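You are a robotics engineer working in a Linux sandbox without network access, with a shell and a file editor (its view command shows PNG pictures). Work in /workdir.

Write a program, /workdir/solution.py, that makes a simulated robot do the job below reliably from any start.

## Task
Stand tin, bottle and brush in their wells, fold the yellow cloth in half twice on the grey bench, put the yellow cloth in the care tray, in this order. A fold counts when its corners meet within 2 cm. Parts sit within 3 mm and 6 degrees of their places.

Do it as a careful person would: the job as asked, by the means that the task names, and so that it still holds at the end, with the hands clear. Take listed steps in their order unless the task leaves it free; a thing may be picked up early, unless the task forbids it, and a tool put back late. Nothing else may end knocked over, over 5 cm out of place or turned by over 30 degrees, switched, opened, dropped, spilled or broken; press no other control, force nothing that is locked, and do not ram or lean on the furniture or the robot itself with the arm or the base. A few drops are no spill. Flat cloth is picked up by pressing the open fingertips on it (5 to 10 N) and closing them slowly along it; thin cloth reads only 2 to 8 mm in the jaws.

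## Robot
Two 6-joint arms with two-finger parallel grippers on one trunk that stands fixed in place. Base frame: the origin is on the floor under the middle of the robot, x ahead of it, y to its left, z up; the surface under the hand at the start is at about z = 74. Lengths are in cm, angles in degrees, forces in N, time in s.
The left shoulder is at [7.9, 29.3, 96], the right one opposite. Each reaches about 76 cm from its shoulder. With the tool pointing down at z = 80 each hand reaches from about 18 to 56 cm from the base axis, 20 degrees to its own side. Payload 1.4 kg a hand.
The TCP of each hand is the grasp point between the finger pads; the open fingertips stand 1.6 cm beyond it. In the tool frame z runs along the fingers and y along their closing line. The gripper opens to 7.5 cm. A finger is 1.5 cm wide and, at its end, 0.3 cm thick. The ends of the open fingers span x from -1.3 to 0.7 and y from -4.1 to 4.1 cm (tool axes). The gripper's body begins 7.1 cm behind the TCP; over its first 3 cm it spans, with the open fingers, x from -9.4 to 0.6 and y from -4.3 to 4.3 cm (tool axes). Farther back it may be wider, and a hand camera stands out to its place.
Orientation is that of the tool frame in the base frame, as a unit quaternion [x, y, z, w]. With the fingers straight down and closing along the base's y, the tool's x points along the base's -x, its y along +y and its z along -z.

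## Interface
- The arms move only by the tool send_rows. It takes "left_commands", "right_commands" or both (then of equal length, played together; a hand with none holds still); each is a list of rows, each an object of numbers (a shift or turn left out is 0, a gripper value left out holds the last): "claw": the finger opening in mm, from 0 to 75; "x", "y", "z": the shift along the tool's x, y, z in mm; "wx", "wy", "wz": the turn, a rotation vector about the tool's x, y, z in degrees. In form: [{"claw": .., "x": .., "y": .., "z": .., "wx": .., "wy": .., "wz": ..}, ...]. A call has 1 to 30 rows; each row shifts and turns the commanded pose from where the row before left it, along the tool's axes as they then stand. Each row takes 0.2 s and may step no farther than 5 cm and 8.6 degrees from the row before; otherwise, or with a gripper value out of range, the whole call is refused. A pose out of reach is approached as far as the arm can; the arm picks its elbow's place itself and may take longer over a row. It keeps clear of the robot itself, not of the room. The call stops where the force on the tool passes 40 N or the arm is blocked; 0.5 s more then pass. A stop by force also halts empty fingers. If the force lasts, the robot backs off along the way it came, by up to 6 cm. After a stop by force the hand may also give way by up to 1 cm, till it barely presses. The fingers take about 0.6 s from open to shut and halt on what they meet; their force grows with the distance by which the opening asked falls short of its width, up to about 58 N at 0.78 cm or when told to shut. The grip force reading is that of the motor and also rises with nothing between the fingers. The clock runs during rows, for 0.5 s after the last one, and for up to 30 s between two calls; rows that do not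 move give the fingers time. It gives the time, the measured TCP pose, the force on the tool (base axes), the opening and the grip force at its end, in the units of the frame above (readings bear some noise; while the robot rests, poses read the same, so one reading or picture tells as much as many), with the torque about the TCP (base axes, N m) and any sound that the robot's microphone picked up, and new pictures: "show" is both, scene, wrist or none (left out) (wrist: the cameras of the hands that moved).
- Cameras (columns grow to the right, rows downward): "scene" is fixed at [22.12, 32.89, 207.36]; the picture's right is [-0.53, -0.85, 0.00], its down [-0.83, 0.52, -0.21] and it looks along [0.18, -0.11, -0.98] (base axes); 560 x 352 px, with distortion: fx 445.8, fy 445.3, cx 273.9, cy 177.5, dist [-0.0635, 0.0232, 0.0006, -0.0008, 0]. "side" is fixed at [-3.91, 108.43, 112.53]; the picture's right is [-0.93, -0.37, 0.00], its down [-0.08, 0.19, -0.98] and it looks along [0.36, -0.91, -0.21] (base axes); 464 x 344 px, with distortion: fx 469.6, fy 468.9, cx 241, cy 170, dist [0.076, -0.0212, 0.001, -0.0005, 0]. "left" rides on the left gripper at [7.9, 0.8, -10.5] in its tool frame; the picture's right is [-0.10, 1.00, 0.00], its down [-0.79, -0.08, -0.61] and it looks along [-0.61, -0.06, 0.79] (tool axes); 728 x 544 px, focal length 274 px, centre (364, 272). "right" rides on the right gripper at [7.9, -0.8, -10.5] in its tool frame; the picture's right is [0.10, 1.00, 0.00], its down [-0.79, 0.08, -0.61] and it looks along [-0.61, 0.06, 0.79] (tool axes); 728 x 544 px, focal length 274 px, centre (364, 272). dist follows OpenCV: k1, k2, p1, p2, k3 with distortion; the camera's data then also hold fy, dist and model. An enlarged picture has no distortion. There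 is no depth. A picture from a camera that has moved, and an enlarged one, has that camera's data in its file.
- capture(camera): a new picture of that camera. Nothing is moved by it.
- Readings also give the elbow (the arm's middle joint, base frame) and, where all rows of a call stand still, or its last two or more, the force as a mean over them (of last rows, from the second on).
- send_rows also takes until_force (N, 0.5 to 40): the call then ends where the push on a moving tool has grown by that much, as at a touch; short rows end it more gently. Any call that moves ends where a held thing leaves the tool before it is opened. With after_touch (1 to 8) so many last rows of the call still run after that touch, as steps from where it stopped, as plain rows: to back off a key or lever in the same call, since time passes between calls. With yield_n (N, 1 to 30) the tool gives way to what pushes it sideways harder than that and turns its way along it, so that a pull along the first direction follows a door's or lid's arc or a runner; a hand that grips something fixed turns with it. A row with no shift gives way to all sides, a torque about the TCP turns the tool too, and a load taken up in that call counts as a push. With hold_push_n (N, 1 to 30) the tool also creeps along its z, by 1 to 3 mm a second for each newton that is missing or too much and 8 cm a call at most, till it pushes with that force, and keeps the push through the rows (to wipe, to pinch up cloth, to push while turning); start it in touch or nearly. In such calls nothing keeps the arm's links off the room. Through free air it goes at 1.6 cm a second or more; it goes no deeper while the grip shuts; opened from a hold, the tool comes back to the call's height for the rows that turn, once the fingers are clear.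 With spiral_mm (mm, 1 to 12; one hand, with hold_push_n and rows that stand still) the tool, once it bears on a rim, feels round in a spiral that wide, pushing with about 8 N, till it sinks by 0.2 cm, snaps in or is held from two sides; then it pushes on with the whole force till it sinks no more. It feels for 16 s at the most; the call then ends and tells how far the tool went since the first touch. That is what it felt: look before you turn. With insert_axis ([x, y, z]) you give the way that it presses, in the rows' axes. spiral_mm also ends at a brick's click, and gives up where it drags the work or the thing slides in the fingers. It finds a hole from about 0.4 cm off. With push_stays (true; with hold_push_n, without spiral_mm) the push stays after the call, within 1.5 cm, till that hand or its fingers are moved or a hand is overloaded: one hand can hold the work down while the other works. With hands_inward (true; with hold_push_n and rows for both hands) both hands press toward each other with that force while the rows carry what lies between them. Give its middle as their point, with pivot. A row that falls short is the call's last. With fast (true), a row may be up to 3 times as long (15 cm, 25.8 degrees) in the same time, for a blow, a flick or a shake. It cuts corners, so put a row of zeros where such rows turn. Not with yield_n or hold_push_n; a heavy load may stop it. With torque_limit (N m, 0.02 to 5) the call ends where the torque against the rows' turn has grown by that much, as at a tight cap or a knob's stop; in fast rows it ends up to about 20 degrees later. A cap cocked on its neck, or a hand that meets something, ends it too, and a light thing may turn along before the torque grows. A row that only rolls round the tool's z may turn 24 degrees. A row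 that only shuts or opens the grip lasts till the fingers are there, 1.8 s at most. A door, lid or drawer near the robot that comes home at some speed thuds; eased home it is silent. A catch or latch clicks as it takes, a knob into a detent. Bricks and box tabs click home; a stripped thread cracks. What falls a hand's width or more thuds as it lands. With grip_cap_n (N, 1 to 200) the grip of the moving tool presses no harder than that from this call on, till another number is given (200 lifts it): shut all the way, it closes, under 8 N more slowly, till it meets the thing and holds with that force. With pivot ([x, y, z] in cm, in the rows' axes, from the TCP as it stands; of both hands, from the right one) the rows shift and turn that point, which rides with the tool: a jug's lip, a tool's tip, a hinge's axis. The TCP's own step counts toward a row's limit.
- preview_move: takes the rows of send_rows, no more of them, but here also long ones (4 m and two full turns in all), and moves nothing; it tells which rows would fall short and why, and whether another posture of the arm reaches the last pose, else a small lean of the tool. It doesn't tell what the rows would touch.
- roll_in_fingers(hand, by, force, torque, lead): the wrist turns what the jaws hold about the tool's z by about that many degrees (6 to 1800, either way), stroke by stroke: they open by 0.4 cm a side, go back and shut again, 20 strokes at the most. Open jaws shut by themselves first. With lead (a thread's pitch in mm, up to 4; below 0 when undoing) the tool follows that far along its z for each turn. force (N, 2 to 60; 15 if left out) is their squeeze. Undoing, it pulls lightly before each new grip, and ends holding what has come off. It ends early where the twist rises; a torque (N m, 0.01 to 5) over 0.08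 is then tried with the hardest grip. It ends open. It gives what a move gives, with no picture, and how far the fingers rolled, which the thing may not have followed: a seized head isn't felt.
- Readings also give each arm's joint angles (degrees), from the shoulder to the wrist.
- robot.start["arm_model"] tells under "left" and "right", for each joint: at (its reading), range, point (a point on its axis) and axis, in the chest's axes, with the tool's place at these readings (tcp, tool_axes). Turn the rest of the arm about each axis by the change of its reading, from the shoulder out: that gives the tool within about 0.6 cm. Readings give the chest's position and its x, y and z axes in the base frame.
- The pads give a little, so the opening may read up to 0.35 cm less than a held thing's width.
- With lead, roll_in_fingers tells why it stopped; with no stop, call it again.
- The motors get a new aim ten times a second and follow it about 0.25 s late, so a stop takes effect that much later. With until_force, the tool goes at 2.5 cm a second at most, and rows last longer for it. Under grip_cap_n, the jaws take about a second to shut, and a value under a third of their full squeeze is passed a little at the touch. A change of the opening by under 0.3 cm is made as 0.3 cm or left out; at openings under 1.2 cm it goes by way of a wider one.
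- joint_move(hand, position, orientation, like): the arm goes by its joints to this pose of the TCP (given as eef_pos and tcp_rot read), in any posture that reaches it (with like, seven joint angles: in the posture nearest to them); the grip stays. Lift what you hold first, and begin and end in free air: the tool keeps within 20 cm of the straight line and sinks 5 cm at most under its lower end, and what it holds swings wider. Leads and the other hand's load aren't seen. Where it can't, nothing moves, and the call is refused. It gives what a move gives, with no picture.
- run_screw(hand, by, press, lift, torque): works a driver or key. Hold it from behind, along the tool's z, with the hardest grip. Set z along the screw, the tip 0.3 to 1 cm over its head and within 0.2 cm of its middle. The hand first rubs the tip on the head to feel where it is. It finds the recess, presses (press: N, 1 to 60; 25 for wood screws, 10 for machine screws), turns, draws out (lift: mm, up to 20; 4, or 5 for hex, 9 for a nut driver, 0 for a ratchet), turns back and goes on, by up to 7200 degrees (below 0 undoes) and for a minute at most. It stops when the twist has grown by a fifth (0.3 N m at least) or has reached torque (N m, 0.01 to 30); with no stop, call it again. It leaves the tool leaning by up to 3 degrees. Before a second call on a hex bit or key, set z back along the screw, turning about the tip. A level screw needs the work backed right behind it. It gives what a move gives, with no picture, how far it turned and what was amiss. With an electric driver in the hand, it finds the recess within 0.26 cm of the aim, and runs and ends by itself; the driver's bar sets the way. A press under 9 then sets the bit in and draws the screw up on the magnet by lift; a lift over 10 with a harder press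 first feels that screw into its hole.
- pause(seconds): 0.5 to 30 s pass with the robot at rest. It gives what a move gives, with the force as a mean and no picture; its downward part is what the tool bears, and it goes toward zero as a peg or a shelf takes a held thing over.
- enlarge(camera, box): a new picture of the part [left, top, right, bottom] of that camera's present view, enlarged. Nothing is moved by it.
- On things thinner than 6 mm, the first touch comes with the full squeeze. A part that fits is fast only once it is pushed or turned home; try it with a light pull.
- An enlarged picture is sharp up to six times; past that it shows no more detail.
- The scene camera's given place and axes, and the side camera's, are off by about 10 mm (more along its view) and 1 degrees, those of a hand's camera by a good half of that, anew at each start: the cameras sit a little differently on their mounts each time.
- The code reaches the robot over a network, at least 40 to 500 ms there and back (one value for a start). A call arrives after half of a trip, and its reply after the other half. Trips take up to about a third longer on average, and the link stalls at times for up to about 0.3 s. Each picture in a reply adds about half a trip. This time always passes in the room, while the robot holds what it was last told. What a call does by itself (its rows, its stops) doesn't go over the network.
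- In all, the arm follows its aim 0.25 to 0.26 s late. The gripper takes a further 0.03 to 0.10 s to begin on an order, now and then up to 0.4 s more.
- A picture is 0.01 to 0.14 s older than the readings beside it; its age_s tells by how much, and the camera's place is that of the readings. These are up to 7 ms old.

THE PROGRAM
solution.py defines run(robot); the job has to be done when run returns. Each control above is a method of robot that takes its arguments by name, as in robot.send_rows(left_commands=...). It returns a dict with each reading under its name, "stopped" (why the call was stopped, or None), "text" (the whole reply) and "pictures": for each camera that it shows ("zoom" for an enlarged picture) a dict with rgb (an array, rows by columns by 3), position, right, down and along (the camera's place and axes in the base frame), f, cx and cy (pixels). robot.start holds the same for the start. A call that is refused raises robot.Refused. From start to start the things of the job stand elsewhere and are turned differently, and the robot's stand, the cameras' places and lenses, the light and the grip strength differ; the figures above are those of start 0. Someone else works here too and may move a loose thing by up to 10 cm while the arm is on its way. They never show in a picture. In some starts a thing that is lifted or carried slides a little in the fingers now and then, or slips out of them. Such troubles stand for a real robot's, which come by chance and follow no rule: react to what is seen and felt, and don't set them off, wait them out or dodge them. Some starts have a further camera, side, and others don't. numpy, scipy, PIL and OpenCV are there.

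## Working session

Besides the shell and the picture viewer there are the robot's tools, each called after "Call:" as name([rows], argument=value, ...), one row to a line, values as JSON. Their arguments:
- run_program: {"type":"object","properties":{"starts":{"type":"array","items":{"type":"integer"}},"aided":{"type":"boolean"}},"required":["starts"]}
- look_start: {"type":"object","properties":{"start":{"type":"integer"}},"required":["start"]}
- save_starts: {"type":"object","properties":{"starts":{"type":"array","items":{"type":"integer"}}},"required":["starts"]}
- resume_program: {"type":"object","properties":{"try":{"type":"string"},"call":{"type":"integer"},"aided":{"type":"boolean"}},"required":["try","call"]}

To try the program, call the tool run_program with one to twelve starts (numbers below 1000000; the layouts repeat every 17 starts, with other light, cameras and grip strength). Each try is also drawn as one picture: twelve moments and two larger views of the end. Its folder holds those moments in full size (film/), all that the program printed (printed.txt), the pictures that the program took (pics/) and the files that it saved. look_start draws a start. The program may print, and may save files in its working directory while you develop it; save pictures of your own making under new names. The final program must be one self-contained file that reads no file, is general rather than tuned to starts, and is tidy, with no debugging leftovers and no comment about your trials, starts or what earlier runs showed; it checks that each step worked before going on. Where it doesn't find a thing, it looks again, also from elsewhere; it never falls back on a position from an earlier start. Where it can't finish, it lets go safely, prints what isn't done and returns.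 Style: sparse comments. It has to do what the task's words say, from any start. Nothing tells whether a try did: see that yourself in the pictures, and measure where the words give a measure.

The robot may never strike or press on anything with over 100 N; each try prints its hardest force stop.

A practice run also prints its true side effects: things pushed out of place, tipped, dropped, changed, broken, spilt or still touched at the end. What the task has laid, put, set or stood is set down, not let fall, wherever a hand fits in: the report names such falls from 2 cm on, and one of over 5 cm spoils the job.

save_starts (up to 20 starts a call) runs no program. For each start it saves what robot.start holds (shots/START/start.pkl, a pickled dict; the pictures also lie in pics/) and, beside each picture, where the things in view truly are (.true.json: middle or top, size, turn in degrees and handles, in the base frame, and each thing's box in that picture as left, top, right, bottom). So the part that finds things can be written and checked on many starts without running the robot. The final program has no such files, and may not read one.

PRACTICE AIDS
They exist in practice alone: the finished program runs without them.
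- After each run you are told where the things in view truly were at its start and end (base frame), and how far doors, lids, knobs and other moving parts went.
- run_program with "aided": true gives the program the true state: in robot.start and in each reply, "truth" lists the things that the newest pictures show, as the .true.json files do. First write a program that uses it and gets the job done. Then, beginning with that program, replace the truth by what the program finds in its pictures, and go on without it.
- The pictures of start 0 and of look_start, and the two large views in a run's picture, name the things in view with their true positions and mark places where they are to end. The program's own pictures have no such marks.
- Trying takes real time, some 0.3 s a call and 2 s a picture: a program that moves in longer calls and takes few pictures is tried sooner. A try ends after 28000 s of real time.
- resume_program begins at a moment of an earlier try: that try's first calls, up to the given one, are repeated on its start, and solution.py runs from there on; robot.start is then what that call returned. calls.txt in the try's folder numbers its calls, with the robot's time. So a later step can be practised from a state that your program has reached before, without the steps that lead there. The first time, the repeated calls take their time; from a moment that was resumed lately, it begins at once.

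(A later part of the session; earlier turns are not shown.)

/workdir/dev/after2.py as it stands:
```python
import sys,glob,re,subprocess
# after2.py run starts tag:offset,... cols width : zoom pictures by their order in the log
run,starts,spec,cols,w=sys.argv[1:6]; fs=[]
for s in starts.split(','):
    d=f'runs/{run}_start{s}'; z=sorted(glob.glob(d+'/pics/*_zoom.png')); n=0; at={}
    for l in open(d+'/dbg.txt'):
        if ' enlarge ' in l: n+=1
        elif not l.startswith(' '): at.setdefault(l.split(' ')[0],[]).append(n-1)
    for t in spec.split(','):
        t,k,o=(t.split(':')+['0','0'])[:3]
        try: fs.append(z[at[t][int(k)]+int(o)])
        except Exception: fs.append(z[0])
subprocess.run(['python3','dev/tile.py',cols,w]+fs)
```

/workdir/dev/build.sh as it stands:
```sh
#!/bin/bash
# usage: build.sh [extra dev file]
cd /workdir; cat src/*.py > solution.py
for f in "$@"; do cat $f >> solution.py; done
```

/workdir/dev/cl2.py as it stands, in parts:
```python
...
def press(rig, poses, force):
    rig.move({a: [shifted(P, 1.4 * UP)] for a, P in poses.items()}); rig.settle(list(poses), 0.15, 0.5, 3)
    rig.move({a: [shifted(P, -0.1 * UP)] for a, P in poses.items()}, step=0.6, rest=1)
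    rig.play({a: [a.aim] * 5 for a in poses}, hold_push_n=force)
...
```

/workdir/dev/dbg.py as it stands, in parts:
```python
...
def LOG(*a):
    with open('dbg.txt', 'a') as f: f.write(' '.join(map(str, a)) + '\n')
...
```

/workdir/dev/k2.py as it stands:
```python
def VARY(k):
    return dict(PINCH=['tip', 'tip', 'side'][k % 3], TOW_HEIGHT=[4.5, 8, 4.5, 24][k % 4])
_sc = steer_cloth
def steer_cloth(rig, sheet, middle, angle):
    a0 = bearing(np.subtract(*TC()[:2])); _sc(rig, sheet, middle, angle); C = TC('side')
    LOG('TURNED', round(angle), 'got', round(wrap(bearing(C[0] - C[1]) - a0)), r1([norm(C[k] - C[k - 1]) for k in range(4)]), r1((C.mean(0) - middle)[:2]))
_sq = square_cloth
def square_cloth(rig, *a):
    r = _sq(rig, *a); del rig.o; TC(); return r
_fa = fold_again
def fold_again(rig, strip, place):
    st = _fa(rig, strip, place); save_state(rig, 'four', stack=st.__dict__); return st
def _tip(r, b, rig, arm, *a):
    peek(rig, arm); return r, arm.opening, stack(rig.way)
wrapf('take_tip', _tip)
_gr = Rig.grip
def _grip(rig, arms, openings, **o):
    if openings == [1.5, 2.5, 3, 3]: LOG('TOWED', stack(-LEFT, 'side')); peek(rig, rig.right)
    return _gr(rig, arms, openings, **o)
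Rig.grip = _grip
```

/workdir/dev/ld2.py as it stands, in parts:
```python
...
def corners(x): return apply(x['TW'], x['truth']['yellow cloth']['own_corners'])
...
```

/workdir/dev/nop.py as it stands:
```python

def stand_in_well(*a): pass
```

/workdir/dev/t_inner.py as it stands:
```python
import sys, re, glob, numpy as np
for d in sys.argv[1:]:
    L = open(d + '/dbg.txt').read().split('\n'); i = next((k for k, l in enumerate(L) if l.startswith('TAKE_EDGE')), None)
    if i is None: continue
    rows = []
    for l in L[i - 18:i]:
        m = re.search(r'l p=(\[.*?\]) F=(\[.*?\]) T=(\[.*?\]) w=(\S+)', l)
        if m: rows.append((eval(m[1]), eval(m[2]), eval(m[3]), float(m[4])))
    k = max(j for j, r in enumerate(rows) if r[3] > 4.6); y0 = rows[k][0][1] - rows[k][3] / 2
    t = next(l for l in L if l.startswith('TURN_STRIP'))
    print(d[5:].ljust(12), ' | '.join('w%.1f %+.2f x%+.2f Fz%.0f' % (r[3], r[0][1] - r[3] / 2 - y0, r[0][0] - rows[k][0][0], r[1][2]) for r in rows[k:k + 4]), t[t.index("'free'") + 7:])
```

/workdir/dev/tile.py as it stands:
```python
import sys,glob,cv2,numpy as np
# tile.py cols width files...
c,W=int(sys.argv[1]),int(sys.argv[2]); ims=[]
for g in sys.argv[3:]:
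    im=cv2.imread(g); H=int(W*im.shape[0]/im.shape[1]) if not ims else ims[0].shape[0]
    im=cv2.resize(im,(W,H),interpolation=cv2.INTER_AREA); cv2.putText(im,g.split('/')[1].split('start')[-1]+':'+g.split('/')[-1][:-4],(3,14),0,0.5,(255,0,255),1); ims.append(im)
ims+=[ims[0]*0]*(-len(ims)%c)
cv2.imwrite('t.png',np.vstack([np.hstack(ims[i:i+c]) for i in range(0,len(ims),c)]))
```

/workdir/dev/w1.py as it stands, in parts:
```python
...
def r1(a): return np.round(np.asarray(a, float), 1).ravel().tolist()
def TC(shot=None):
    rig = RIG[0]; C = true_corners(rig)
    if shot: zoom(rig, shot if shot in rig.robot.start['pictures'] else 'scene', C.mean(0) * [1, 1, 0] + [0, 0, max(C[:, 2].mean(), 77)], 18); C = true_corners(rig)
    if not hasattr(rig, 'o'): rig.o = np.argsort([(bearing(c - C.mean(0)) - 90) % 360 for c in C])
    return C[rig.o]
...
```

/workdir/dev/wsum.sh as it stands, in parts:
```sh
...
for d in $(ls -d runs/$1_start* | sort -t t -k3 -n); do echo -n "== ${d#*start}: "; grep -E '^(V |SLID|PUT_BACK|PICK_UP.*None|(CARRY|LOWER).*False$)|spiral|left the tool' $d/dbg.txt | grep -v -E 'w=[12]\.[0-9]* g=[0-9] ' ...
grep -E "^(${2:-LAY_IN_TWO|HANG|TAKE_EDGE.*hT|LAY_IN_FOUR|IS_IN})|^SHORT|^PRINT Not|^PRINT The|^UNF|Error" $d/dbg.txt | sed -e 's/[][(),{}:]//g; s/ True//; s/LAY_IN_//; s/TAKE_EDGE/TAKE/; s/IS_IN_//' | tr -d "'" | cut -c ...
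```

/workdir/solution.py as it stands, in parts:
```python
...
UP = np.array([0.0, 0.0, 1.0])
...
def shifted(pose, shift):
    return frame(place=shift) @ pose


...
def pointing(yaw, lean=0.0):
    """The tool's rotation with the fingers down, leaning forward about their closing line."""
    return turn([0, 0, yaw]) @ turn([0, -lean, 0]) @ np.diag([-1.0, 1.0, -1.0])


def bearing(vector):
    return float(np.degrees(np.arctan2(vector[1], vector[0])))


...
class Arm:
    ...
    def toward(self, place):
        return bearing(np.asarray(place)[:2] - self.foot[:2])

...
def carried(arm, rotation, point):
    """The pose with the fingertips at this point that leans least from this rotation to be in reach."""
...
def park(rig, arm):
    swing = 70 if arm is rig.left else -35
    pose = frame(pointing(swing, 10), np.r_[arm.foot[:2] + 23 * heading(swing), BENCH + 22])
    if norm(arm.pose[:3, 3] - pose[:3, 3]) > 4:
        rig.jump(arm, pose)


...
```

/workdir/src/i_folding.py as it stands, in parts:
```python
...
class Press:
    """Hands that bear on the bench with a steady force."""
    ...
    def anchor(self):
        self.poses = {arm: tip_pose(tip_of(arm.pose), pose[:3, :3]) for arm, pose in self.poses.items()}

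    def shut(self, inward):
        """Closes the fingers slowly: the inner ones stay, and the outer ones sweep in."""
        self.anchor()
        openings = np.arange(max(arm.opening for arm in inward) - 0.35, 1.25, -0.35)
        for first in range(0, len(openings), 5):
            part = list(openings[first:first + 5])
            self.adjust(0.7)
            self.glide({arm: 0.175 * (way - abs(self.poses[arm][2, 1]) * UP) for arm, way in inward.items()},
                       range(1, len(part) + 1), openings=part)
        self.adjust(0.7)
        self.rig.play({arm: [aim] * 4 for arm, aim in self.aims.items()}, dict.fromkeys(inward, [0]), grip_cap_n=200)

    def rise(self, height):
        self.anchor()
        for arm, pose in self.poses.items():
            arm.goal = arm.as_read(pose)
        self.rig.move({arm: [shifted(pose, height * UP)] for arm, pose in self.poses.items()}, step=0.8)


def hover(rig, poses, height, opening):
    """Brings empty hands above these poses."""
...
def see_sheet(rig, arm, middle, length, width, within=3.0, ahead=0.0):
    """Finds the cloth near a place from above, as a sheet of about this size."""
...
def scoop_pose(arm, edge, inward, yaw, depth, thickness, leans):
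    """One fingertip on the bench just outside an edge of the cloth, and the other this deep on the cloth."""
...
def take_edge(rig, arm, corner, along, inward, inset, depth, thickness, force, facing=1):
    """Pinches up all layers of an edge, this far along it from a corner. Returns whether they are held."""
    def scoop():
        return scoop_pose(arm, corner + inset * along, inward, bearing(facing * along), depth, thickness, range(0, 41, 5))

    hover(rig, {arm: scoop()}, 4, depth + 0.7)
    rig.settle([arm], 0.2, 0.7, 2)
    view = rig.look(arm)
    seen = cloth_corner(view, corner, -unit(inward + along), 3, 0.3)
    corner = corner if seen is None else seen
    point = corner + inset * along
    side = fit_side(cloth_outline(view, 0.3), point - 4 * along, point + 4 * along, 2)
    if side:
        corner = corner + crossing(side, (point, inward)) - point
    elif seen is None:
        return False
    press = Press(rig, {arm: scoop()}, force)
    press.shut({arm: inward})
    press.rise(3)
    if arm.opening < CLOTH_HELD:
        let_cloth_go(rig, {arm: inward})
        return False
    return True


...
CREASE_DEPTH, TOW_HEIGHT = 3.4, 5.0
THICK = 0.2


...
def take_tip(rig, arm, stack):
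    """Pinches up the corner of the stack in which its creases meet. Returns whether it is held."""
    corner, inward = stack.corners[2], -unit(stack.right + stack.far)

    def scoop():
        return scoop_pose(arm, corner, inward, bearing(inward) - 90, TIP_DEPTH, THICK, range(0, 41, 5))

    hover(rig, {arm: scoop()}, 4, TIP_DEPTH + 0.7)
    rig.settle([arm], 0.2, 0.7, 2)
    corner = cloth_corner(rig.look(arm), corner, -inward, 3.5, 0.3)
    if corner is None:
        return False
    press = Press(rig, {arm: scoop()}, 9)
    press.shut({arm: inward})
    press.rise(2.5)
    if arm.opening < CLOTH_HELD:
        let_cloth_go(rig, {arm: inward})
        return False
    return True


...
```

```bash
cd /workdir && python3 - <<'E'
p='src/i_folding.py'; s=open(p).read()
s=s.replace('''    def shut(self, inward):
        """Closes the fingers slowly: the inner ones stay, and the outer ones sweep in."""
        self.anchor()
''','''    def shut(self, inward, lead=0.0):
        """Closes the fingers slowly: the inner ones stay, and the outer ones sweep in, led against their friction."""
        self.anchor()
        self.aims = {arm: shifted(self.aims[arm], lead * way) for arm, way in inward.items()}
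''')
s=s.replace('''    press = Press(rig, {arm: scoop()}, force)
    press.shut({arm: inward})''','''    press = Press(rig, {arm: scoop()}, force)
    press.shut({arm: inward}, LEAD)''')
s=s.replace('''    press = Press(rig, {arm: scoop()}, 9)
    press.shut({arm: inward})''','''    press = Press(rig, {arm: scoop()}, 9)
    press.shut({arm: inward}, 0.7 * LEAD)''')
s=s.replace("THICK = 0.2\n","THICK, LEAD = 0.2, 1.0\n")
open(p,'w').write(s)
E
cat > dev/k3.py <<'E'
def VARY(k):
    return {0: dict(LEAD=0), 1: dict(LEAD=0), 2: {}, 3: {}, 4: dict(LEAD=1.4), 6: dict(LEAD=1.4), 5: dict(PIN=1), 7: dict(PIN=1), 9: dict(PIN=1), 12: dict(IRON=1), 14: dict(IRON=1), 16: dict(IRON=1)}[k]
PIN = IRON = 0; TOW_HEIGHT = 4.5; TRACE = []
def note(tag):
    C = TC(); TRACE.append('%s %s' % (tag, r1((C[1] - C[2])[[1, 0, 2]]))); return C
_fa0 = fold_again
def fold_again(rig, strip, place):
    note('fold')
    if IRON:
        for a in (5, 15, 25):
            P = scoop_pose(rig.left, strip.corners[3] + (a - 2.9) * strip.right - 0.7 * strip.far + 0.7 * strip.right, strip.right, bearing(strip.far), 4.6, 0.0, range(0, 41, 5))
            hover(rig, {rig.left: shifted(P, 0.15 * UP)}, 3, 5.0); Press(rig, {rig.left: shifted(P, 0.15 * UP)}, 14).rise(4)
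        note('iron'); TC('side'); strip = see_sheet(rig, rig.left, strip.middle, strip.length, strip.width)
    rig.strip = strip
    return _fa0(rig, strip, place)
_P = Press.__init__; _S = Press.shut; _R = Press.rise
def _init(s, rig, poses, force):
    s.two = force == 12 and list(poses) == [rig.left]
    if s.two and PIN:
        arm = rig.right; spot = rig.strip.corners[1] - 5 * rig.strip.right + 4.5 * rig.strip.far
        Q = carried(arm, pointing(arm.toward(spot), 10), spot + 0.2 * UP); hover(rig, {arm: Q}, 3, 0); s.pin = Press(rig, {arm: Q}, 8)
    _P(s, rig, poses, force)
    if s.two: s.C = note('press')
def _shut(s, *a):
    _S(s, *a)
    if s.two: C = note('shut'); TRACE.append('moved T %s B %s' % (r1((C - s.C)[1, [1, 0]]), r1((C - s.C)[2, [1, 0]])))
def _rise(s, h):
    _R(s, h)
    if s.two:
        note('rise')
        if PIN: s.pin.rise(6); park(s.rig, s.rig.right)
Press.__init__, Press.shut, Press.rise = _init, _shut, _rise
_ce2 = carry_end
def carry_end(rig, point, way, path, **o):
    if path[-1] == (-10, 12):
        for k, p in enumerate(path): _ce2(rig, point, way, [p], **dict(o, rest=o['rest'] * (k == 3))); note('h%d' % k); k in (0, 2) and TC('side')
    elif path[-1][0] == 26:
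        for k, p in enumerate(path): _ce2(rig, point, way, [p], **o); note('d%d' % k); k == 1 and TC('side')
        LOG('TRACE', ' | '.join(TRACE)); TRACE.clear()
    else: _ce2(rig, point, way, path, **o)
E
sed -i '1,2d' dev/k2.py && dev/build.sh dev/dbg.py dev/w1.py dev/nop.py dev/k2.py dev/k3.py; python3 -c "exec(open('/workdir/solution.py').read())"
```

```text
(no output)
```

Call:
run_program(starts=[0,1,2,3,4,5,6,7,9,12,14,16], aided=true)

```text
start 0: the program ran to its end; ended at 244 s after 193 calls; force stops 0; side effects: none; picture: runs/052_start0/film.png
truly, at the start (base frame, cm): green wax tin middle [28.4, 0.7, 75.2], turned -108.0 degrees; wooden polishing brush middle [29.3, -17.4, 75.4], turned 47.0 degrees; leather cream bottle middle [30.2, -25.4, 77.4], turned -87.0 degrees; yellow cloth middle [41.6, 27.6, 74.1], its own corners [[28.5, 45.5, 74.1], [23.9, 15.6, 74.1], [53.9, 10.4, 74.1], [58.4, 40.3, 74.1]], 100% lying open; grey bench top [63.8, 0.3, 74.0], turned -90.0 degrees; care tray top [47.5, -7.0, 74.6], turned -90.0 degrees; wooden care tray middle [47.5, -14.2, 75.2], turned -90.0 degrees
truly, at the end (base frame, cm): green wax tin middle [28.4, 0.7, 75.2], turned -108.0 degrees; wooden polishing brush middle [29.3, -17.4, 75.4], turned 47.0 degrees; leather cream bottle middle [30.2, -25.4, 77.4], turned -87.0 degrees; yellow cloth middle [34.6, 17.4, 74.6], its own corners [[27.2, 24.1, 74.1], [27.8, 24.4, 74.2], [27.6, 23.8, 74.3], [27.1, 23.4, 75.2]], 27% lying open; grey bench top [63.8, 0.3, 74.0], turned -90.0 degrees; care tray top [47.5, -7.0, 74.6], turned -90.0 degrees; wooden care tray middle [47.5, -14.2, 75.2], turned -90.0 degrees

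start 1: the program ran to its end; ended at 269 s after 197 calls; force stops 0; side effects: none; picture: runs/052_start1/film.png
truly, at the start (base frame, cm): green wax tin middle [38.7, -9.0, 75.2], turned -86.0 degrees; wooden polishing brush middle [40.3, -30.0, 75.4], turned 2.0 degrees; leather cream bottle middle [38.3, -39.3, 77.4], turned -66.0 degrees; yellow cloth middle [53.2, 15.3, 74.1], its own corners [[37.3, 30.7, 74.1], [37.8, 0.5, 74.1], [68.2, 0.4, 74.1], [67.6, 30.7, 74.1]], 100% lying open; grey bench top [73.7, -9.7, 74.0], turned -90.0 degrees; care tray top [57.5, -17.0, 74.6], turned -90.0 degrees; wooden care tray middle [57.5, -24.2, 75.2], turned -90.0 degrees
truly, at the end (base frame, cm): green wax tin middle [40.1, -18.8, 75.2], turned -79.0 degrees; wooden polishing brush middle [40.3, -30.0, 75.4], turned 2.0 degrees; leather cream bottle middle [38.3, -39.3, 77.4], turned -66.0 degrees; yellow cloth middle [44.5, 6.8, 74.6], its own corners [[38.0, 14.5, 74.1], [39.7, 15.3, 74.2], [38.2, 13.9, 74.3], [37.5, 13.7, 74.2]], 27% lying open; grey bench top [73.7, -9.7, 74.0], turned -90.0 degrees; care tray top [57.5, -17.0, 74.6], turned -90.0 degrees; wooden care tray middle [57.5, -24.2, 75.2], turned -90.0 degrees

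start 2: the program ran to its end; ended at 288 s after 192 calls; force stops 0; side effects: none; picture: runs/052_start2/film.png
truly, at the start (base frame, cm): green wax tin middle [35.9, -5.9, 75.2], turned -87.0 degrees; wooden polishing brush middle [34.9, -18.1, 75.4], turned 150.0 degrees; leather cream bottle middle [33.8, -34.1, 77.4], turned -108.0 degrees; yellow cloth middle [53.1, 21.5, 74.1], its own corners [[38.0, 37.8, 74.1], [36.9, 7.5, 74.1], [67.3, 5.8, 74.1], [68.4, 36.1, 74.1]], 100% lying open; grey bench top [68.7, -4.7, 74.0], turned -90.0 degrees; care tray top [52.5, -12.0, 74.6], turned -90.0 degrees; wooden care tray middle [52.5, -19.2, 75.2], turned -90.0 degrees
truly, at the end (base frame, cm): green wax tin middle [35.9, -5.9, 75.2], turned -87.0 degrees; wooden polishing brush middle [34.9, -18.1, 75.4], turned 150.0 degrees; leather cream bottle middle [33.8, -34.1, 77.4], turned -108.0 degrees; yellow cloth middle [35.6, 12.6, 74.7], its own corners [[29.6, 20.9, 74.1], [32.2, 21.9, 74.1], [29.3, 20.4, 74.7], [29.5, 19.8, 75.8]], 27% lying open; grey bench top [68.7, -4.7, 74.0], turned -90.0 degrees; care tray top [52.5, -12.0, 74.6], turned -90.0 degrees; wooden care tray middle [52.5, -19.2, 75.2], turned -90.0 degrees
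truly, parts that move: brown mailer right front ear turns from 90 (shut) to 0 (open) degrees: -0 at the start, -0 to -0 on the way, -0 at the end; brown mailer front wall turns from 90 (shut) to 0 (open) degrees: 0 at the start, 0 to 0 on the way, 0 at the end; brown mailer right outer wall turns from 90 (shut) to 0 (open) degrees: -0 at the start, -0 to -0 on the way, -0 at the end

start 3: the program ran to its end; ended at 287 s after 198 calls; force stops 0; side effects: none; picture: runs/052_start3/film.png
truly, at the start (base frame, cm): green wax tin middle [37.1, -15.5, 75.2], turned -101.0 degrees; wooden polishing brush middle [39.1, -28.6, 75.4], turned -126.0 degrees; leather cream bottle middle [42.6, -36.1, 77.4], turned -73.0 degrees; yellow cloth middle [54.0, 18.8, 74.1], its own corners [[37.0, 33.1, 74.1], [39.7, 2.9, 74.1], [70.0, 5.0, 74.1], [67.3, 35.2, 74.1]], 100% lying open; grey bench top [73.7, -9.7, 74.0], turned -90.0 degrees; care tray top [57.5, -17.0, 74.6], turned -90.0 degrees; wooden care tray middle [57.5, -24.2, 75.2], turned -90.0 degrees
truly, at the end (base frame, cm): green wax tin middle [37.1, -15.5, 75.2], turned -101.0 degrees; wooden polishing brush middle [39.1, -28.6, 75.4], turned -126.0 degrees; leather cream bottle middle [42.6, -36.1, 77.4], turned -73.0 degrees; yellow cloth middle [42.3, 9.5, 74.7], its own corners [[34.4, 16.7, 74.1], [40.7, 19.2, 74.1], [34.2, 14.4, 74.2], [34.4, 16.6, 74.2]], 29% lying open; grey bench top [73.7, -9.7, 74.0], turned -90.0 degrees; care tray top [57.5, -17.0, 74.6], turned -90.0 degrees; wooden care tray middle [57.5, -24.2, 75.2], turned -90.0 degrees

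start 4: the program ran to its end; ended at 305 s after 201 calls; force stops 0; side effects: none; picture: runs/052_start4/film.png
truly, at the start (base frame, cm): green wax tin middle [39.8, -11.7, 75.2], turned -80.0 degrees; wooden polishing brush middle [40.3, -25.4, 75.4], turned -136.0 degrees; leather cream bottle middle [42.4, -36.7, 77.4], turned -73.0 degrees; yellow cloth middle [53.2, 19.4, 74.1], its own corners [[37.5, 35.1, 74.1], [37.6, 4.8, 74.1], [67.9, 4.3, 74.1], [67.9, 34.5, 74.1]], 100% lying open; grey bench top [73.7, -9.7, 74.0], turned -90.0 degrees; care tray top [57.5, -17.0, 74.6], turned -90.0 degrees; wooden care tray middle [57.5, -24.2, 75.2], turned -90.0 degrees
truly, at the end (base frame, cm): green wax tin middle [39.8, -11.7, 75.2], turned -80.0 degrees; wooden polishing brush middle [40.3, -25.4, 75.4], turned -136.0 degrees; leather cream bottle middle [42.4, -36.7, 77.4], turned -73.0 degrees; yellow cloth middle [40.7, 9.6, 74.7], its own corners [[38.3, 19.7, 74.1], [41.9, 19.4, 74.1], [38.1, 18.8, 74.3], [38.4, 19.3, 74.3]], 27% lying open; grey bench top [73.7, -9.7, 74.0], turned -90.0 degrees; care tray top [57.5, -17.0, 74.6], turned -90.0 degrees; wooden care tray middle [57.5, -24.2, 75.2], turned -90.0 degrees

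start 5: the program ran to its end; ended at 273 s after 212 calls; force stops 0; side effects: none; picture: runs/052_start5/film.png
truly, at the start (base frame, cm): green wax tin middle [39.3, -16.3, 75.2], turned -105.0 degrees; wooden polishing brush middle [40.0, -29.9, 75.4], turned 47.0 degrees; leather cream bottle middle [40.9, -39.4, 77.4], turned -84.0 degrees; yellow cloth middle [54.2, 11.4, 74.1], its own corners [[38.5, 27.0, 74.1], [38.6, -3.2, 74.1], [69.0, -3.7, 74.1], [68.9, 26.6, 74.1]], 100% lying open; grey bench top [73.7, -9.7, 74.0], turned -90.0 degrees; care tray top [57.5, -17.0, 74.6], turned -90.0 degrees
truly, at the end (base frame, cm): green wax tin middle [39.3, -16.3, 75.2], turned -105.0 degrees; wooden polishing brush middle [40.0, -29.9, 75.4], turned 47.0 degrees; leather cream bottle middle [40.9, -39.4, 77.4], turned -84.0 degrees; yellow cloth middle [42.8, 7.1, 74.7], its own corners [[36.6, 15.2, 74.7], [38.7, 16.4, 74.1], [39.0, 12.0, 74.4], [36.9, 14.1, 74.8]], 28% lying open; grey bench top [73.7, -9.7, 74.0], turned -90.0 degrees; care tray top [57.5, -17.0, 74.6], turned -90.0 degrees; wooden care tray middle [57.5, -24.2, 75.2], turned -90.0 degrees

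start 6: the program ran to its end; ended at 277 s after 194 calls; force stops 0; side effects: none; picture: runs/052_start6/film.png
truly, at the start (base frame, cm): green wax tin middle [35.3, -5.2, 75.2], turned -113.0 degrees; wooden polishing brush middle [34.1, -18.5, 75.4], turned -114.0 degrees; leather cream bottle middle [36.0, -28.0, 77.4], turned -86.0 degrees; yellow cloth middle [53.0, 25.0, 74.1], its own corners [[33.6, 35.8, 74.1], [42.0, 6.7, 74.1], [71.3, 14.5, 74.1], [63.0, 43.6, 74.1]], 100% lying open; grey bench top [68.8, 0.3, 74.0], turned -90.0 degrees; care tray top [52.5, -7.0, 74.6], turned -90.0 degrees; wooden care tray middle [52.5, -14.2, 75.2], turned -90.0 degrees
truly, at the end (base frame, cm): green wax tin middle [35.3, -5.2, 75.2], turned -113.0 degrees; wooden polishing brush middle [34.1, -18.5, 75.4], turned -114.0 degrees; leather cream bottle middle [36.0, -28.0, 77.4], turned -86.0 degrees; yellow cloth middle [39.1, 16.7, 74.9], its own corners [[31.4, 23.9, 74.7], [34.7, 24.1, 74.1], [32.7, 23.7, 74.3], [32.2, 23.6, 74.6]], 25% lying open; grey bench top [68.8, 0.3, 74.0], turned -90.0 degrees; care tray top [52.5, -7.0, 74.6], turned -90.0 degrees; wooden care tray middle [52.5, -14.2, 75.2], turned -90.0 degrees

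start 7: the program ran to its end; ended at 275 s after 215 calls; force stops 0; side effects: none; picture: runs/052_start7/film.png
truly, at the start (base frame, cm): green wax tin middle [39.6, -16.5, 75.2], turned -90.0 degrees; wooden polishing brush middle [39.1, -28.1, 75.4], turned 129.0 degrees; leather cream bottle middle [39.2, -36.9, 77.4], turned -101.0 degrees; yellow cloth middle [55.9, 14.1, 74.1], its own corners [[36.8, 25.4, 74.1], [44.4, -3.9, 74.1], [74.0, 3.2, 74.1], [66.4, 32.5, 74.1]], 100% lying open; grey bench top [73.7, -9.7, 74.0], turned -90.0 degrees; care tray top [57.5, -17.0, 74.6], turned -90.0 degrees
truly, at the end (base frame, cm): green wax tin middle [39.6, -16.5, 75.2], turned -90.0 degrees; wooden polishing brush middle [39.1, -28.1, 75.4], turned 129.0 degrees; leather cream bottle middle [39.2, -36.9, 77.4], turned -101.0 degrees; yellow cloth middle [41.7, 7.5, 74.8], its own corners [[36.5, 16.6, 74.8], [39.0, 17.6, 74.1], [37.8, 15.5, 74.9], [36.6, 15.5, 74.8]], 28% lying open; grey bench top [73.7, -9.7, 74.0], turned -90.0 degrees; care tray top [57.5, -17.0, 74.6], turned -90.0 degrees; wooden care tray middle [57.5, -24.2, 75.2], turned -90.0 degrees

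start 9: the program ran to its end; ended at 325 s after 207 calls; force stops 0; side effects: none; picture: runs/052_start9/film.png
truly, at the start (base frame, cm): green wax tin middle [27.8, -16.7, 75.2], turned -108.0 degrees; wooden polishing brush middle [30.3, -30.4, 75.4], turned 147.0 degrees; leather cream bottle middle [28.3, -40.7, 77.4], turned -88.0 degrees; yellow cloth middle [46.8, 11.5, 74.1], its own corners [[34.3, 29.8, 74.1], [28.7, 0.1, 74.1], [58.5, -6.1, 74.1], [64.0, 23.6, 74.1]], 100% lying open; grey bench top [63.7, -14.7, 74.0], turned -90.0 degrees; care tray top [47.5, -22.0, 74.6], turned -90.0 degrees; wooden care tray middle [47.5, -29.2, 75.2], turned -90.0 degrees
truly, at the end (base frame, cm): green wax tin middle [27.8, -16.7, 75.2], turned -108.0 degrees; wooden polishing brush middle [30.3, -30.4, 75.4], turned 147.0 degrees; leather cream bottle middle [28.3, -40.7, 77.4], turned -88.0 degrees; yellow cloth middle [33.6, 9.4, 74.6], its own corners [[27.5, 17.5, 74.2], [28.6, 17.7, 74.3], [27.9, 17.1, 74.4], [26.9, 16.3, 74.1]], 26% lying open; grey bench top [63.7, -14.7, 74.0], turned -90.0 degrees; care tray top [47.5, -22.0, 74.6], turned -90.0 degrees; wooden care tray middle [47.5, -29.2, 75.2], turned -90.0 degrees; rolled leather strap middle [45.0, 15.3, 48.1], turned -90.0 degrees

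start 12: the program ran to its end; ended at 341 s after 238 calls; force stops 0; side effects: none; picture: runs/052_start12/film.png
truly, at the start (base frame, cm): green wax tin middle [28.6, -11.1, 75.2], turned -91.0 degrees; wooden polishing brush middle [27.0, -20.4, 75.4], turned -164.0 degrees; leather cream bottle middle [27.4, -34.0, 77.4], turned -68.0 degrees; yellow cloth middle [40.5, 13.2, 74.1], its own corners [[24.7, 28.8, 74.1], [25.0, -1.5, 74.1], [55.3, -1.8, 74.1], [55.1, 28.5, 74.1]], 100% lying open; grey bench top [63.7, -9.7, 74.0], turned -90.0 degrees; care tray top [47.5, -17.0, 74.6], turned -90.0 degrees; wooden care tray middle [47.5, -24.2, 75.2], turned -90.0 degrees
truly, at the end (base frame, cm): green wax tin middle [28.6, -11.1, 75.2], turned -91.0 degrees; wooden polishing brush middle [27.0, -20.4, 75.4], turned -164.0 degrees; leather cream bottle middle [27.4, -34.0, 77.4], turned -68.0 degrees; yellow cloth middle [31.4, 8.0, 74.7], its own corners [[25.2, 15.9, 74.1], [27.5, 17.1, 74.1], [24.7, 15.1, 74.1], [25.2, 15.5, 74.3]], 27% lying open; grey bench top [63.7, -9.7, 74.0], turned -90.0 degrees; care tray top [47.5, -17.0, 74.6], turned -90.0 degrees; wooden care tray middle [47.5, -24.2, 75.2], turned -90.0 degrees

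start 14: the program ran to its end; ended at 394 s after 240 calls; force stops 0; side effects: none; picture: runs/052_start14/film.png
truly, at the start (base frame, cm): green wax tin middle [34.4, -5.9, 75.2], turned -117.0 degrees; wooden polishing brush middle [36.1, -17.8, 75.4], turned -19.0 degrees; leather cream bottle middle [37.7, -32.2, 77.4], turned -96.0 degrees; yellow cloth middle [48.2, 19.6, 74.1], its own corners [[31.8, 34.5, 74.1], [33.3, 4.3, 74.1], [63.7, 5.2, 74.1], [62.1, 35.5, 74.1]], 100% lying open; grey bench top [68.7, -4.7, 74.0], turned -90.0 degrees; care tray top [52.5, -12.0, 74.6], turned -90.0 degrees; wooden care tray middle [52.5, -19.2, 75.2], turned -90.0 degrees
truly, at the end (base frame, cm): green wax tin middle [34.4, -5.9, 75.2], turned -117.0 degrees; wooden polishing brush middle [36.1, -17.8, 75.4], turned -19.0 degrees; leather cream bottle middle [37.7, -32.2, 77.4], turned -96.0 degrees; yellow cloth middle [38.5, 11.2, 74.6], its own corners [[32.3, 19.5, 74.3], [32.9, 19.2, 74.4], [33.1, 19.0, 74.5], [31.5, 18.5, 74.1]], 26% lying open; grey bench top [68.7, -4.7, 74.0], turned -90.0 degrees; care tray top [52.5, -12.0, 74.6], turned -90.0 degrees; wooden care tray middle [52.5, -19.2, 75.2], turned -90.0 degrees

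start 16: the program ran to its end; ended at 383 s after 245 calls; force stops 0; side effects: none; picture: runs/052_start16/film.png
truly, at the start (base frame, cm): green wax tin middle [40.1, -14.1, 75.2], turned -82.0 degrees; wooden polishing brush middle [39.8, -29.2, 75.4], turned -110.0 degrees; leather cream bottle middle [41.8, -39.3, 77.4], turned -67.0 degrees; yellow cloth middle [57.4, 11.6, 74.1], its own corners [[41.8, 27.4, 74.1], [41.7, -2.9, 74.1], [72.0, -3.6, 74.1], [72.2, 26.6, 74.1]], 100% lying open; grey bench top [73.7, -14.7, 74.0], turned -90.0 degrees; care tray top [57.5, -22.0, 74.6], turned -90.0 degrees; wooden care tray middle [57.5, -29.2, 75.2], turned -90.0 degrees
truly, at the end (base frame, cm): green wax tin middle [40.1, -14.1, 75.2], turned -82.0 degrees; wooden polishing brush middle [39.8, -29.2, 75.4], turned -110.0 degrees; leather cream bottle middle [41.8, -39.3, 77.4], turned -67.0 degrees; yellow cloth middle [39.9, 7.4, 74.9], its own corners [[34.2, 17.5, 75.0], [41.5, 17.0, 74.1], [34.6, 14.9, 74.8], [34.0, 16.0, 75.0]], 28% lying open; grey bench top [73.7, -14.7, 74.0], turned -90.0 degrees; care tray top [57.5, -22.0, 74.6], turned -90.0 degrees; wooden care tray middle [57.5, -29.2, 75.2], turned -90.0 degrees
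```

```bash
cd /workdir && for s in 0 1 2 3 4 6 5 7 9 12 14 16; do d=runs/052_start$s; echo "== $s $(grep '^V ' $d/dbg.txt)"; grep -E '^(TRACE|LAY_IN_FOUR|IS_IN|UNF|PRINT Not)|Error' $d/dbg.txt | sed -e 's/[][(),{}:]//g' | tr -d "'" | cut -c1-330; done; python3 dev/t_inner.py runs/052_start*
```

```text
== 0 V LEAD=0
TRACE fold 0.2 1.1 0.1 | press 0.2 1.1 0.1 | shut 0.1 1.1 0.1 | moved T 0.4 -0.1 B 0.5 -0.1 | rise 0.1 1.1 0.1 | h0 -0.3 0.7 0.2 | h1 0.1 1.2 -0.1 | h2 -0.1 1.2 -0.1 | h3 0.1 0.5 -0.2 | d0 0.5 -0.8 0.0 | d1 -0.1 0.1 0.0 | d2 -0.3 -0.5 0.1
LAY_IN_FOUR hT 1.0 -0.7 1.0 hB 0.6 -0.2 0.1 fT 0.3 -0.6 -0.1 max 1.6 dir -89
UNFINISHED crash Traceback most recent call last
_pickle.PicklingError Cant pickle <class <run_path>.Sheet> import of module <run_path> failed
== 1 V LEAD=0
TRACE fold 0.2 0.7 0.2 | press 0.2 0.7 0.2 | shut 0.1 0.6 0.2 | moved T 0.7 -0.3 B 0.8 -0.2 | rise 0.1 0.7 0.2 | h0 -0.1 0.6 0.2 | h1 -0.7 -0.0 0.2 | h2 -0.8 -0.4 0.3 | h3 -0.9 -0.5 0.7 | d0 -1.8 -1.1 0.9 | d1 -0.8 -1.1 0.9 | d2 -1.0 -1.4 0.6
LAY_IN_FOUR hT 1.9 -1.9 0.0 hB 1.6 -1.3 0.1 fT 1.1 -1.6 -0.1 max 2.7 dir -99
UNFINISHED crash Traceback most recent call last
_pickle.PicklingError Cant pickle <class <run_path>.Sheet> import of module <run_path> failed
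== 2 
TRACE fold 0.8 -0.1 0.2 | press 0.8 -0.1 0.2 | shut 0.8 -0.1 0.2 | moved T 0.2 -0.0 B 0.2 -0.0 | rise 0.8 -0.1 0.2 | h0 0.6 -0.0 0.2 | h1 -0.9 0.7 0.3 | h2 -1.0 0.9 0.3 | h3 -0.9 -0.1 0.6 | d0 -1.0 -1.3 1.1 | d1 -0.1 -1.9 1.7 | d2 -1.7 -1.8 0.8
LAY_IN_FOUR hT 2.7 -2.1 1.7 hB 2.2 -2.4 0.6 fT 1.6 -2.3 0.0 max 3.8 dir -104
UNFINISHED crash Traceback most recent call last
_pickle.PicklingError Cant pickle <class <run_path>.Sheet> import of module <run_path> failed
== 3 
TRACE fold 0.4 0.2 0.2 | press 0.4 0.2 0.2 | shut 0.3 0.2 0.2 | moved T 0.1 0.0 B 0.2 0.0 | rise 0.9 -0.7 -0.2 | h0 1.3 -0.7 -0.2 | h1 1.1 -0.5 2.1 | h2 2.2 -0.4 2.0 | h3 3.1 -1.8 2.8 | d0 0.7 -4.3 3.5 | d1 -0.6 -5.5 3.5 | d2 -3.7 -5.2 1.3
LAY_IN_FOUR hT 3.9 -5.6 0.1 hB 6.1 -5.3 0.1 fT 3.8 -5.6 0.0 max 8.1 dir -102
UNFINISHED crash Traceback most recent call last
_pickle.PicklingError Cant pickle <class <run_path>.Sheet> import of module <run_path> failed
== 4 V LEAD=1.4
TRACE fold 0.3 0.4 0.2 | press 0.3 0.4 0.2 | shut 0.6 0.1 0.2 | moved T 1.0 -0.5 B 0.7 -0.2 | rise 0.6 0.1 0.2 | h0 0.8 -0.4 -0.1 | h1 -0.7 -2.7 1.3 | h2 0.3 -0.8 1.2 | h3 -0.8 -2.2 1.7 | d0 -0.4 -2.5 2.2 | d1 -0.4 -2.9 2.1 | d2 -2.1 -2.5 1.1
LAY_IN_FOUR hT 1.8 -3.0 0.2 hB 2.4 -3.0 0.2 fT 1.6 -3.3 0.0 max 3.9 dir -119
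UNFINISHED crash Traceback most recent call last
_pickle.PicklingError Cant pickle <class <run_path>.Sheet> import of module <run_path> failed
== 6 V LEAD=1.4
TRACE fold 0.2 -0.1 0.1 | press 0.2 -0.1 0.1 | shut 0.2 -0.2 0.1 | moved T 0.1 -0.1 B 0.1 0.0 | rise 0.2 -0.2 0.1 | h0 0.1 -0.3 0.0 | h1 -0.6 -0.0 0.1 | h2 -0.6 -0.1 0.0 | h3 -1.4 -1.5 0.3 | d0 -5.8 -0.9 0.3 | d1 -3.2 -2.2 -0.9 | d2 -0.3 -3.2 0.7
LAY_IN_FOUR hT 0.6 -2.5 0.5 hB 0.5 -2.0 0.2 fT 0.3 -3.3 0.6 max 3.4 dir -92
UNFINISHED crash Traceback most recent call last
_pickle.PicklingError Cant pickle <class <run_path>.Sheet> import of module <run_path> failed
== 5 V PIN=1
TRACE fold 0.6 -0.1 0.3 | press 0.6 -0.1 0.3 | shut 0.5 -0.2 0.3 | moved T -0.1 -0.1 B 0.0 0.0 | rise 0.5 -0.2 0.3 | h0 1.0 -0.5 -0.1 | h1 -0.2 1.1 1.2 | h2 -0.8 1.2 1.1 | h3 -0.0 1.2 1.0 | d0 -1.5 -0.6 1.6 | d1 0.1 -1.8 1.6 | d2 -1.5 -1.6 0.9
LAY_IN_FOUR hT 2.6 -1.2 0.7 hB 4.2 1.3 0.3 fT 1.6 -1.8 0.6 max 4.4 dir -103
UNFINISHED crash Traceback most recent call last
_pickle.PicklingError Cant pickle <class <run_path>.Sheet> import of module <run_path> failed
== 7 V PIN=1
TRACE fold 0.5 -0.2 0.1 | press 0.5 -0.2 0.1 | shut 0.4 -0.3 -0.1 | moved T 0.0 0.0 B 0.1 0.1 | rise 0.4 -0.3 -0.1 | h0 0.7 -0.3 -0.1 | h1 -0.5 1.4 1.1 | h2 -0.7 1.3 1.3 | h3 -0.1 1.5 1.1 | d0 -1.6 -0.6 1.4 | d1 0.3 -2.5 2.1 | d2 -1.9 -1.9 0.9
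LAY_IN_FOUR hT 2.7 -1.7 0.7 hB 2.4 -0.5 0.8 fT 1.7 -2.1 0.7 max 3.3 dir -106
UNFINISHED crash Traceback most recent call last
_pickle.PicklingError Cant pickle <class <run_path>.Sheet> import of module <run_path> failed
== 9 V PIN=1
TRACE fold 0.0 0.2 0.2 | press 0.0 0.2 0.2 | shut 0.0 0.2 0.2 | moved T 0.0 0.0 B 0.0 0.0 | rise 0.0 0.2 0.2 | h0 -0.1 0.2 0.2 | h1 -0.6 1.7 -0.4 | h2 -1.7 0.6 -0.3 | h3 -2.7 -0.9 0.0 | d0 -1.8 0.4 -0.1 | d1 0.3 -1.0 0.3 | d2 -0.3 -0.9 0.3
LAY_IN_FOUR hT 1.6 -1.5 -0.2 hB 0.7 -0.6 0.1 fT 0.4 -1.1 -0.1 max 2.2 dir -98
UNFINISHED crash Traceback most recent call last
_pickle.PicklingError Cant pickle <class <run_path>.Sheet> import of module <run_path> failed
== 12 V IRON=1
TRACE fold 0.1 0.3 0.2 | iron 0.1 0.3 0.2 | press 0.1 0.3 0.2 | shut 0.2 0.3 0.2 | moved T 0.1 -0.0 B 0.0 0.0 | rise 0.1 0.4 0.2 | h0 0.2 0.2 0.2 | h1 0.2 2.0 1.2 | h2 -0.2 1.9 1.1 | h3 -0.6 -0.3 1.4 | d0 -1.8 -0.9 1.5 | d1 0.3 -2.0 1.8 | d2 -1.6 -1.7 0.9
LAY_IN_FOUR hT 2.1 -1.9 0.2 hB 2.6 -2.3 0.0 fT 1.7 -2.0 0.0 max 3.4 dir -102
UNFINISHED crash Traceback most recent call last
_pickle.PicklingError Cant pickle <class <run_path>.Sheet> import of module <run_path> failed
== 14 V IRON=1
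TRACE fold -0.1 0.5 0.2 | iron -0.1 0.5 0.2 | press -0.1 0.5 0.2 | shut -0.1 0.5 0.2 | moved T 0.2 0.0 B 0.2 0.0 | rise -0.1 0.5 0.2 | h0 -0.3 0.4 0.2 | h1 -1.6 0.5 -0.3 | h2 -2.0 -0.5 -0.5 | h3 -2.9 -1.4 -0.2 | d0 -6.0 -2.1 0.3 | d1 -0.1 -0.3 -0.4 | d2 0.2 -0.6 0.0
LAY_IN_FOUR hT 0.9 -1.3 -0.3 hB 0.2 0.2 0.1 fT -0.2 -0.6 -0.1 max 1.7 dir -100
UNFINISHED crash Traceback most recent call last
_pickle.PicklingError Cant pickle <class <run_path>.Sheet> import of module <run_path> failed
== 16 V IRON=1
TRACE fold -0.1 0.2 0.1 | iron -0.2 0.2 0.1 | press -0.2 0.2 0.1 | shut 0.2 0.2 0.1 | moved T 1.2 -0.3 B 0.8 -0.3 | rise 0.2 0.2 0.1 | h0 0.0 0.1 0.2 | h1 -0.8 -2.8 0.1 | h2 -1.4 -3.4 0.0 | h3 -3.0 -6.5 1.4 | d0 -1.3 -7.1 2.8 | d1 -1.3 -6.8 2.9 | d2 -2.9 -6.4 1.2
LAY_IN_FOUR hT 1.4 -7.4 0.9 hB 2.5 -6.8 0.7 fT -0.1 -7.3 0.9 max 7.6 dir -93
UNFINISHED crash Traceback most recent call last
_pickle.PicklingError Cant pickle <class <run_path>.Sheet> import of module <run_path> failed
052_start0   w4.8 +0.00 x+0.00 Fz11 | w3.0 +1.02 x+0.07 Fz10 | w1.2 +0.68 x+0.12 Fz15 | w0.5 +0.68 x+0.14 Fz12  [0.2, -0.5, 0.1])
052_start1   w4.9 +0.00 x+0.00 Fz11 | w3.0 +1.13 x-0.02 Fz10 | w1.3 +0.36 x-0.04 Fz12 | w0.5 +0.32 x-0.01 Fz11  [0.9, -1.4, 0.7])
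052_start12  w4.9 +0.00 x+0.00 Fz11 | w3.1 +0.02 x-0.05 Fz13 | w1.3 -0.36 x-0.16 Fz11 | w0.5 -0.20 x-0.16 Fz13  [1.6, -1.7, 0.9])
052_start14  w4.8 +0.00 x+0.00 Fz11 | w3.0 -0.09 x+0.07 Fz10 | w1.2 -0.16 x+0.12 Fz15 | w0.3 +0.06 x+0.12 Fz14  [-0.3, -0.6, 0.1])
052_start16  w4.9 +0.00 x+0.00 Fz11 | w3.0 +0.31 x+0.03 Fz10 | w1.3 +0.14 x+0.10 Fz12 | w0.3 +0.27 x+0.12 Fz12  [2.3, -6.6, 1.2])
052_start2   w4.9 +0.00 x+0.00 Fz11 | w3.0 +0.02 x+0.13 Fz12 | w1.3 -0.04 x+0.09 Fz14 | w0.6 -0.06 x+0.09 Fz14  [1.6, -1.9, 0.8])
052_start3   w4.8 +0.00 x+0.00 Fz12 | w3.0 -0.04 x-0.05 Fz11 | w1.5 +0.06 x-0.01 Fz14 | w0.6 +0.31 x-0.07 Fz14  [3.3, -5.5, 1.2])
052_start4   w4.9 +0.00 x+0.00 Fz12 | w2.9 +0.08 x-0.03 Fz12 | w1.5 -0.16 x-0.02 Fz4 | w0.3 +0.18 x-0.20 Fz15  [1.9, -2.6, 1.2])
052_start5   w4.8 +0.00 x+0.00 Fz11 | w3.0 +0.25 x+0.00 Fz12 | w1.3 -0.19 x+0.00 Fz12 | w0.3 +0.05 x-0.04 Fz13  [1.5, -1.7, 0.9])
052_start6   w4.8 +0.00 x+0.00 Fz11 | w3.0 -0.15 x+0.21 Fz12 | w1.2 -0.21 x+0.27 Fz14 | w0.6 -0.04 x+0.29 Fz13  [0.2, -3.2, 0.7])
052_start7   w4.9 +0.00 x+0.00 Fz11 | w3.2 -0.00 x+0.03 Fz12 | w1.3 -0.15 x-0.06 Fz13 | w0.3 +0.07 x-0.05 Fz12  [1.7, -2.0, 0.9])
052_start9   w4.9 +0.00 x+0.00 Fz12 | w3.2 +0.02 x+0.04 Fz12 | w1.4 -0.15 x+0.03 Fz13 | w0.6 -0.07 x+0.03 Fz13  [0.3, -0.9, 0.3])
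```

```bash
cd /workdir && python3 dev/after2.py 052 0,14,7,12,5 TRACE:0:-2,TRACE:0:-1,TRACE:0:0,TURN_STRIP_OVER:0:0 4 400
```

```text
(no output)
```

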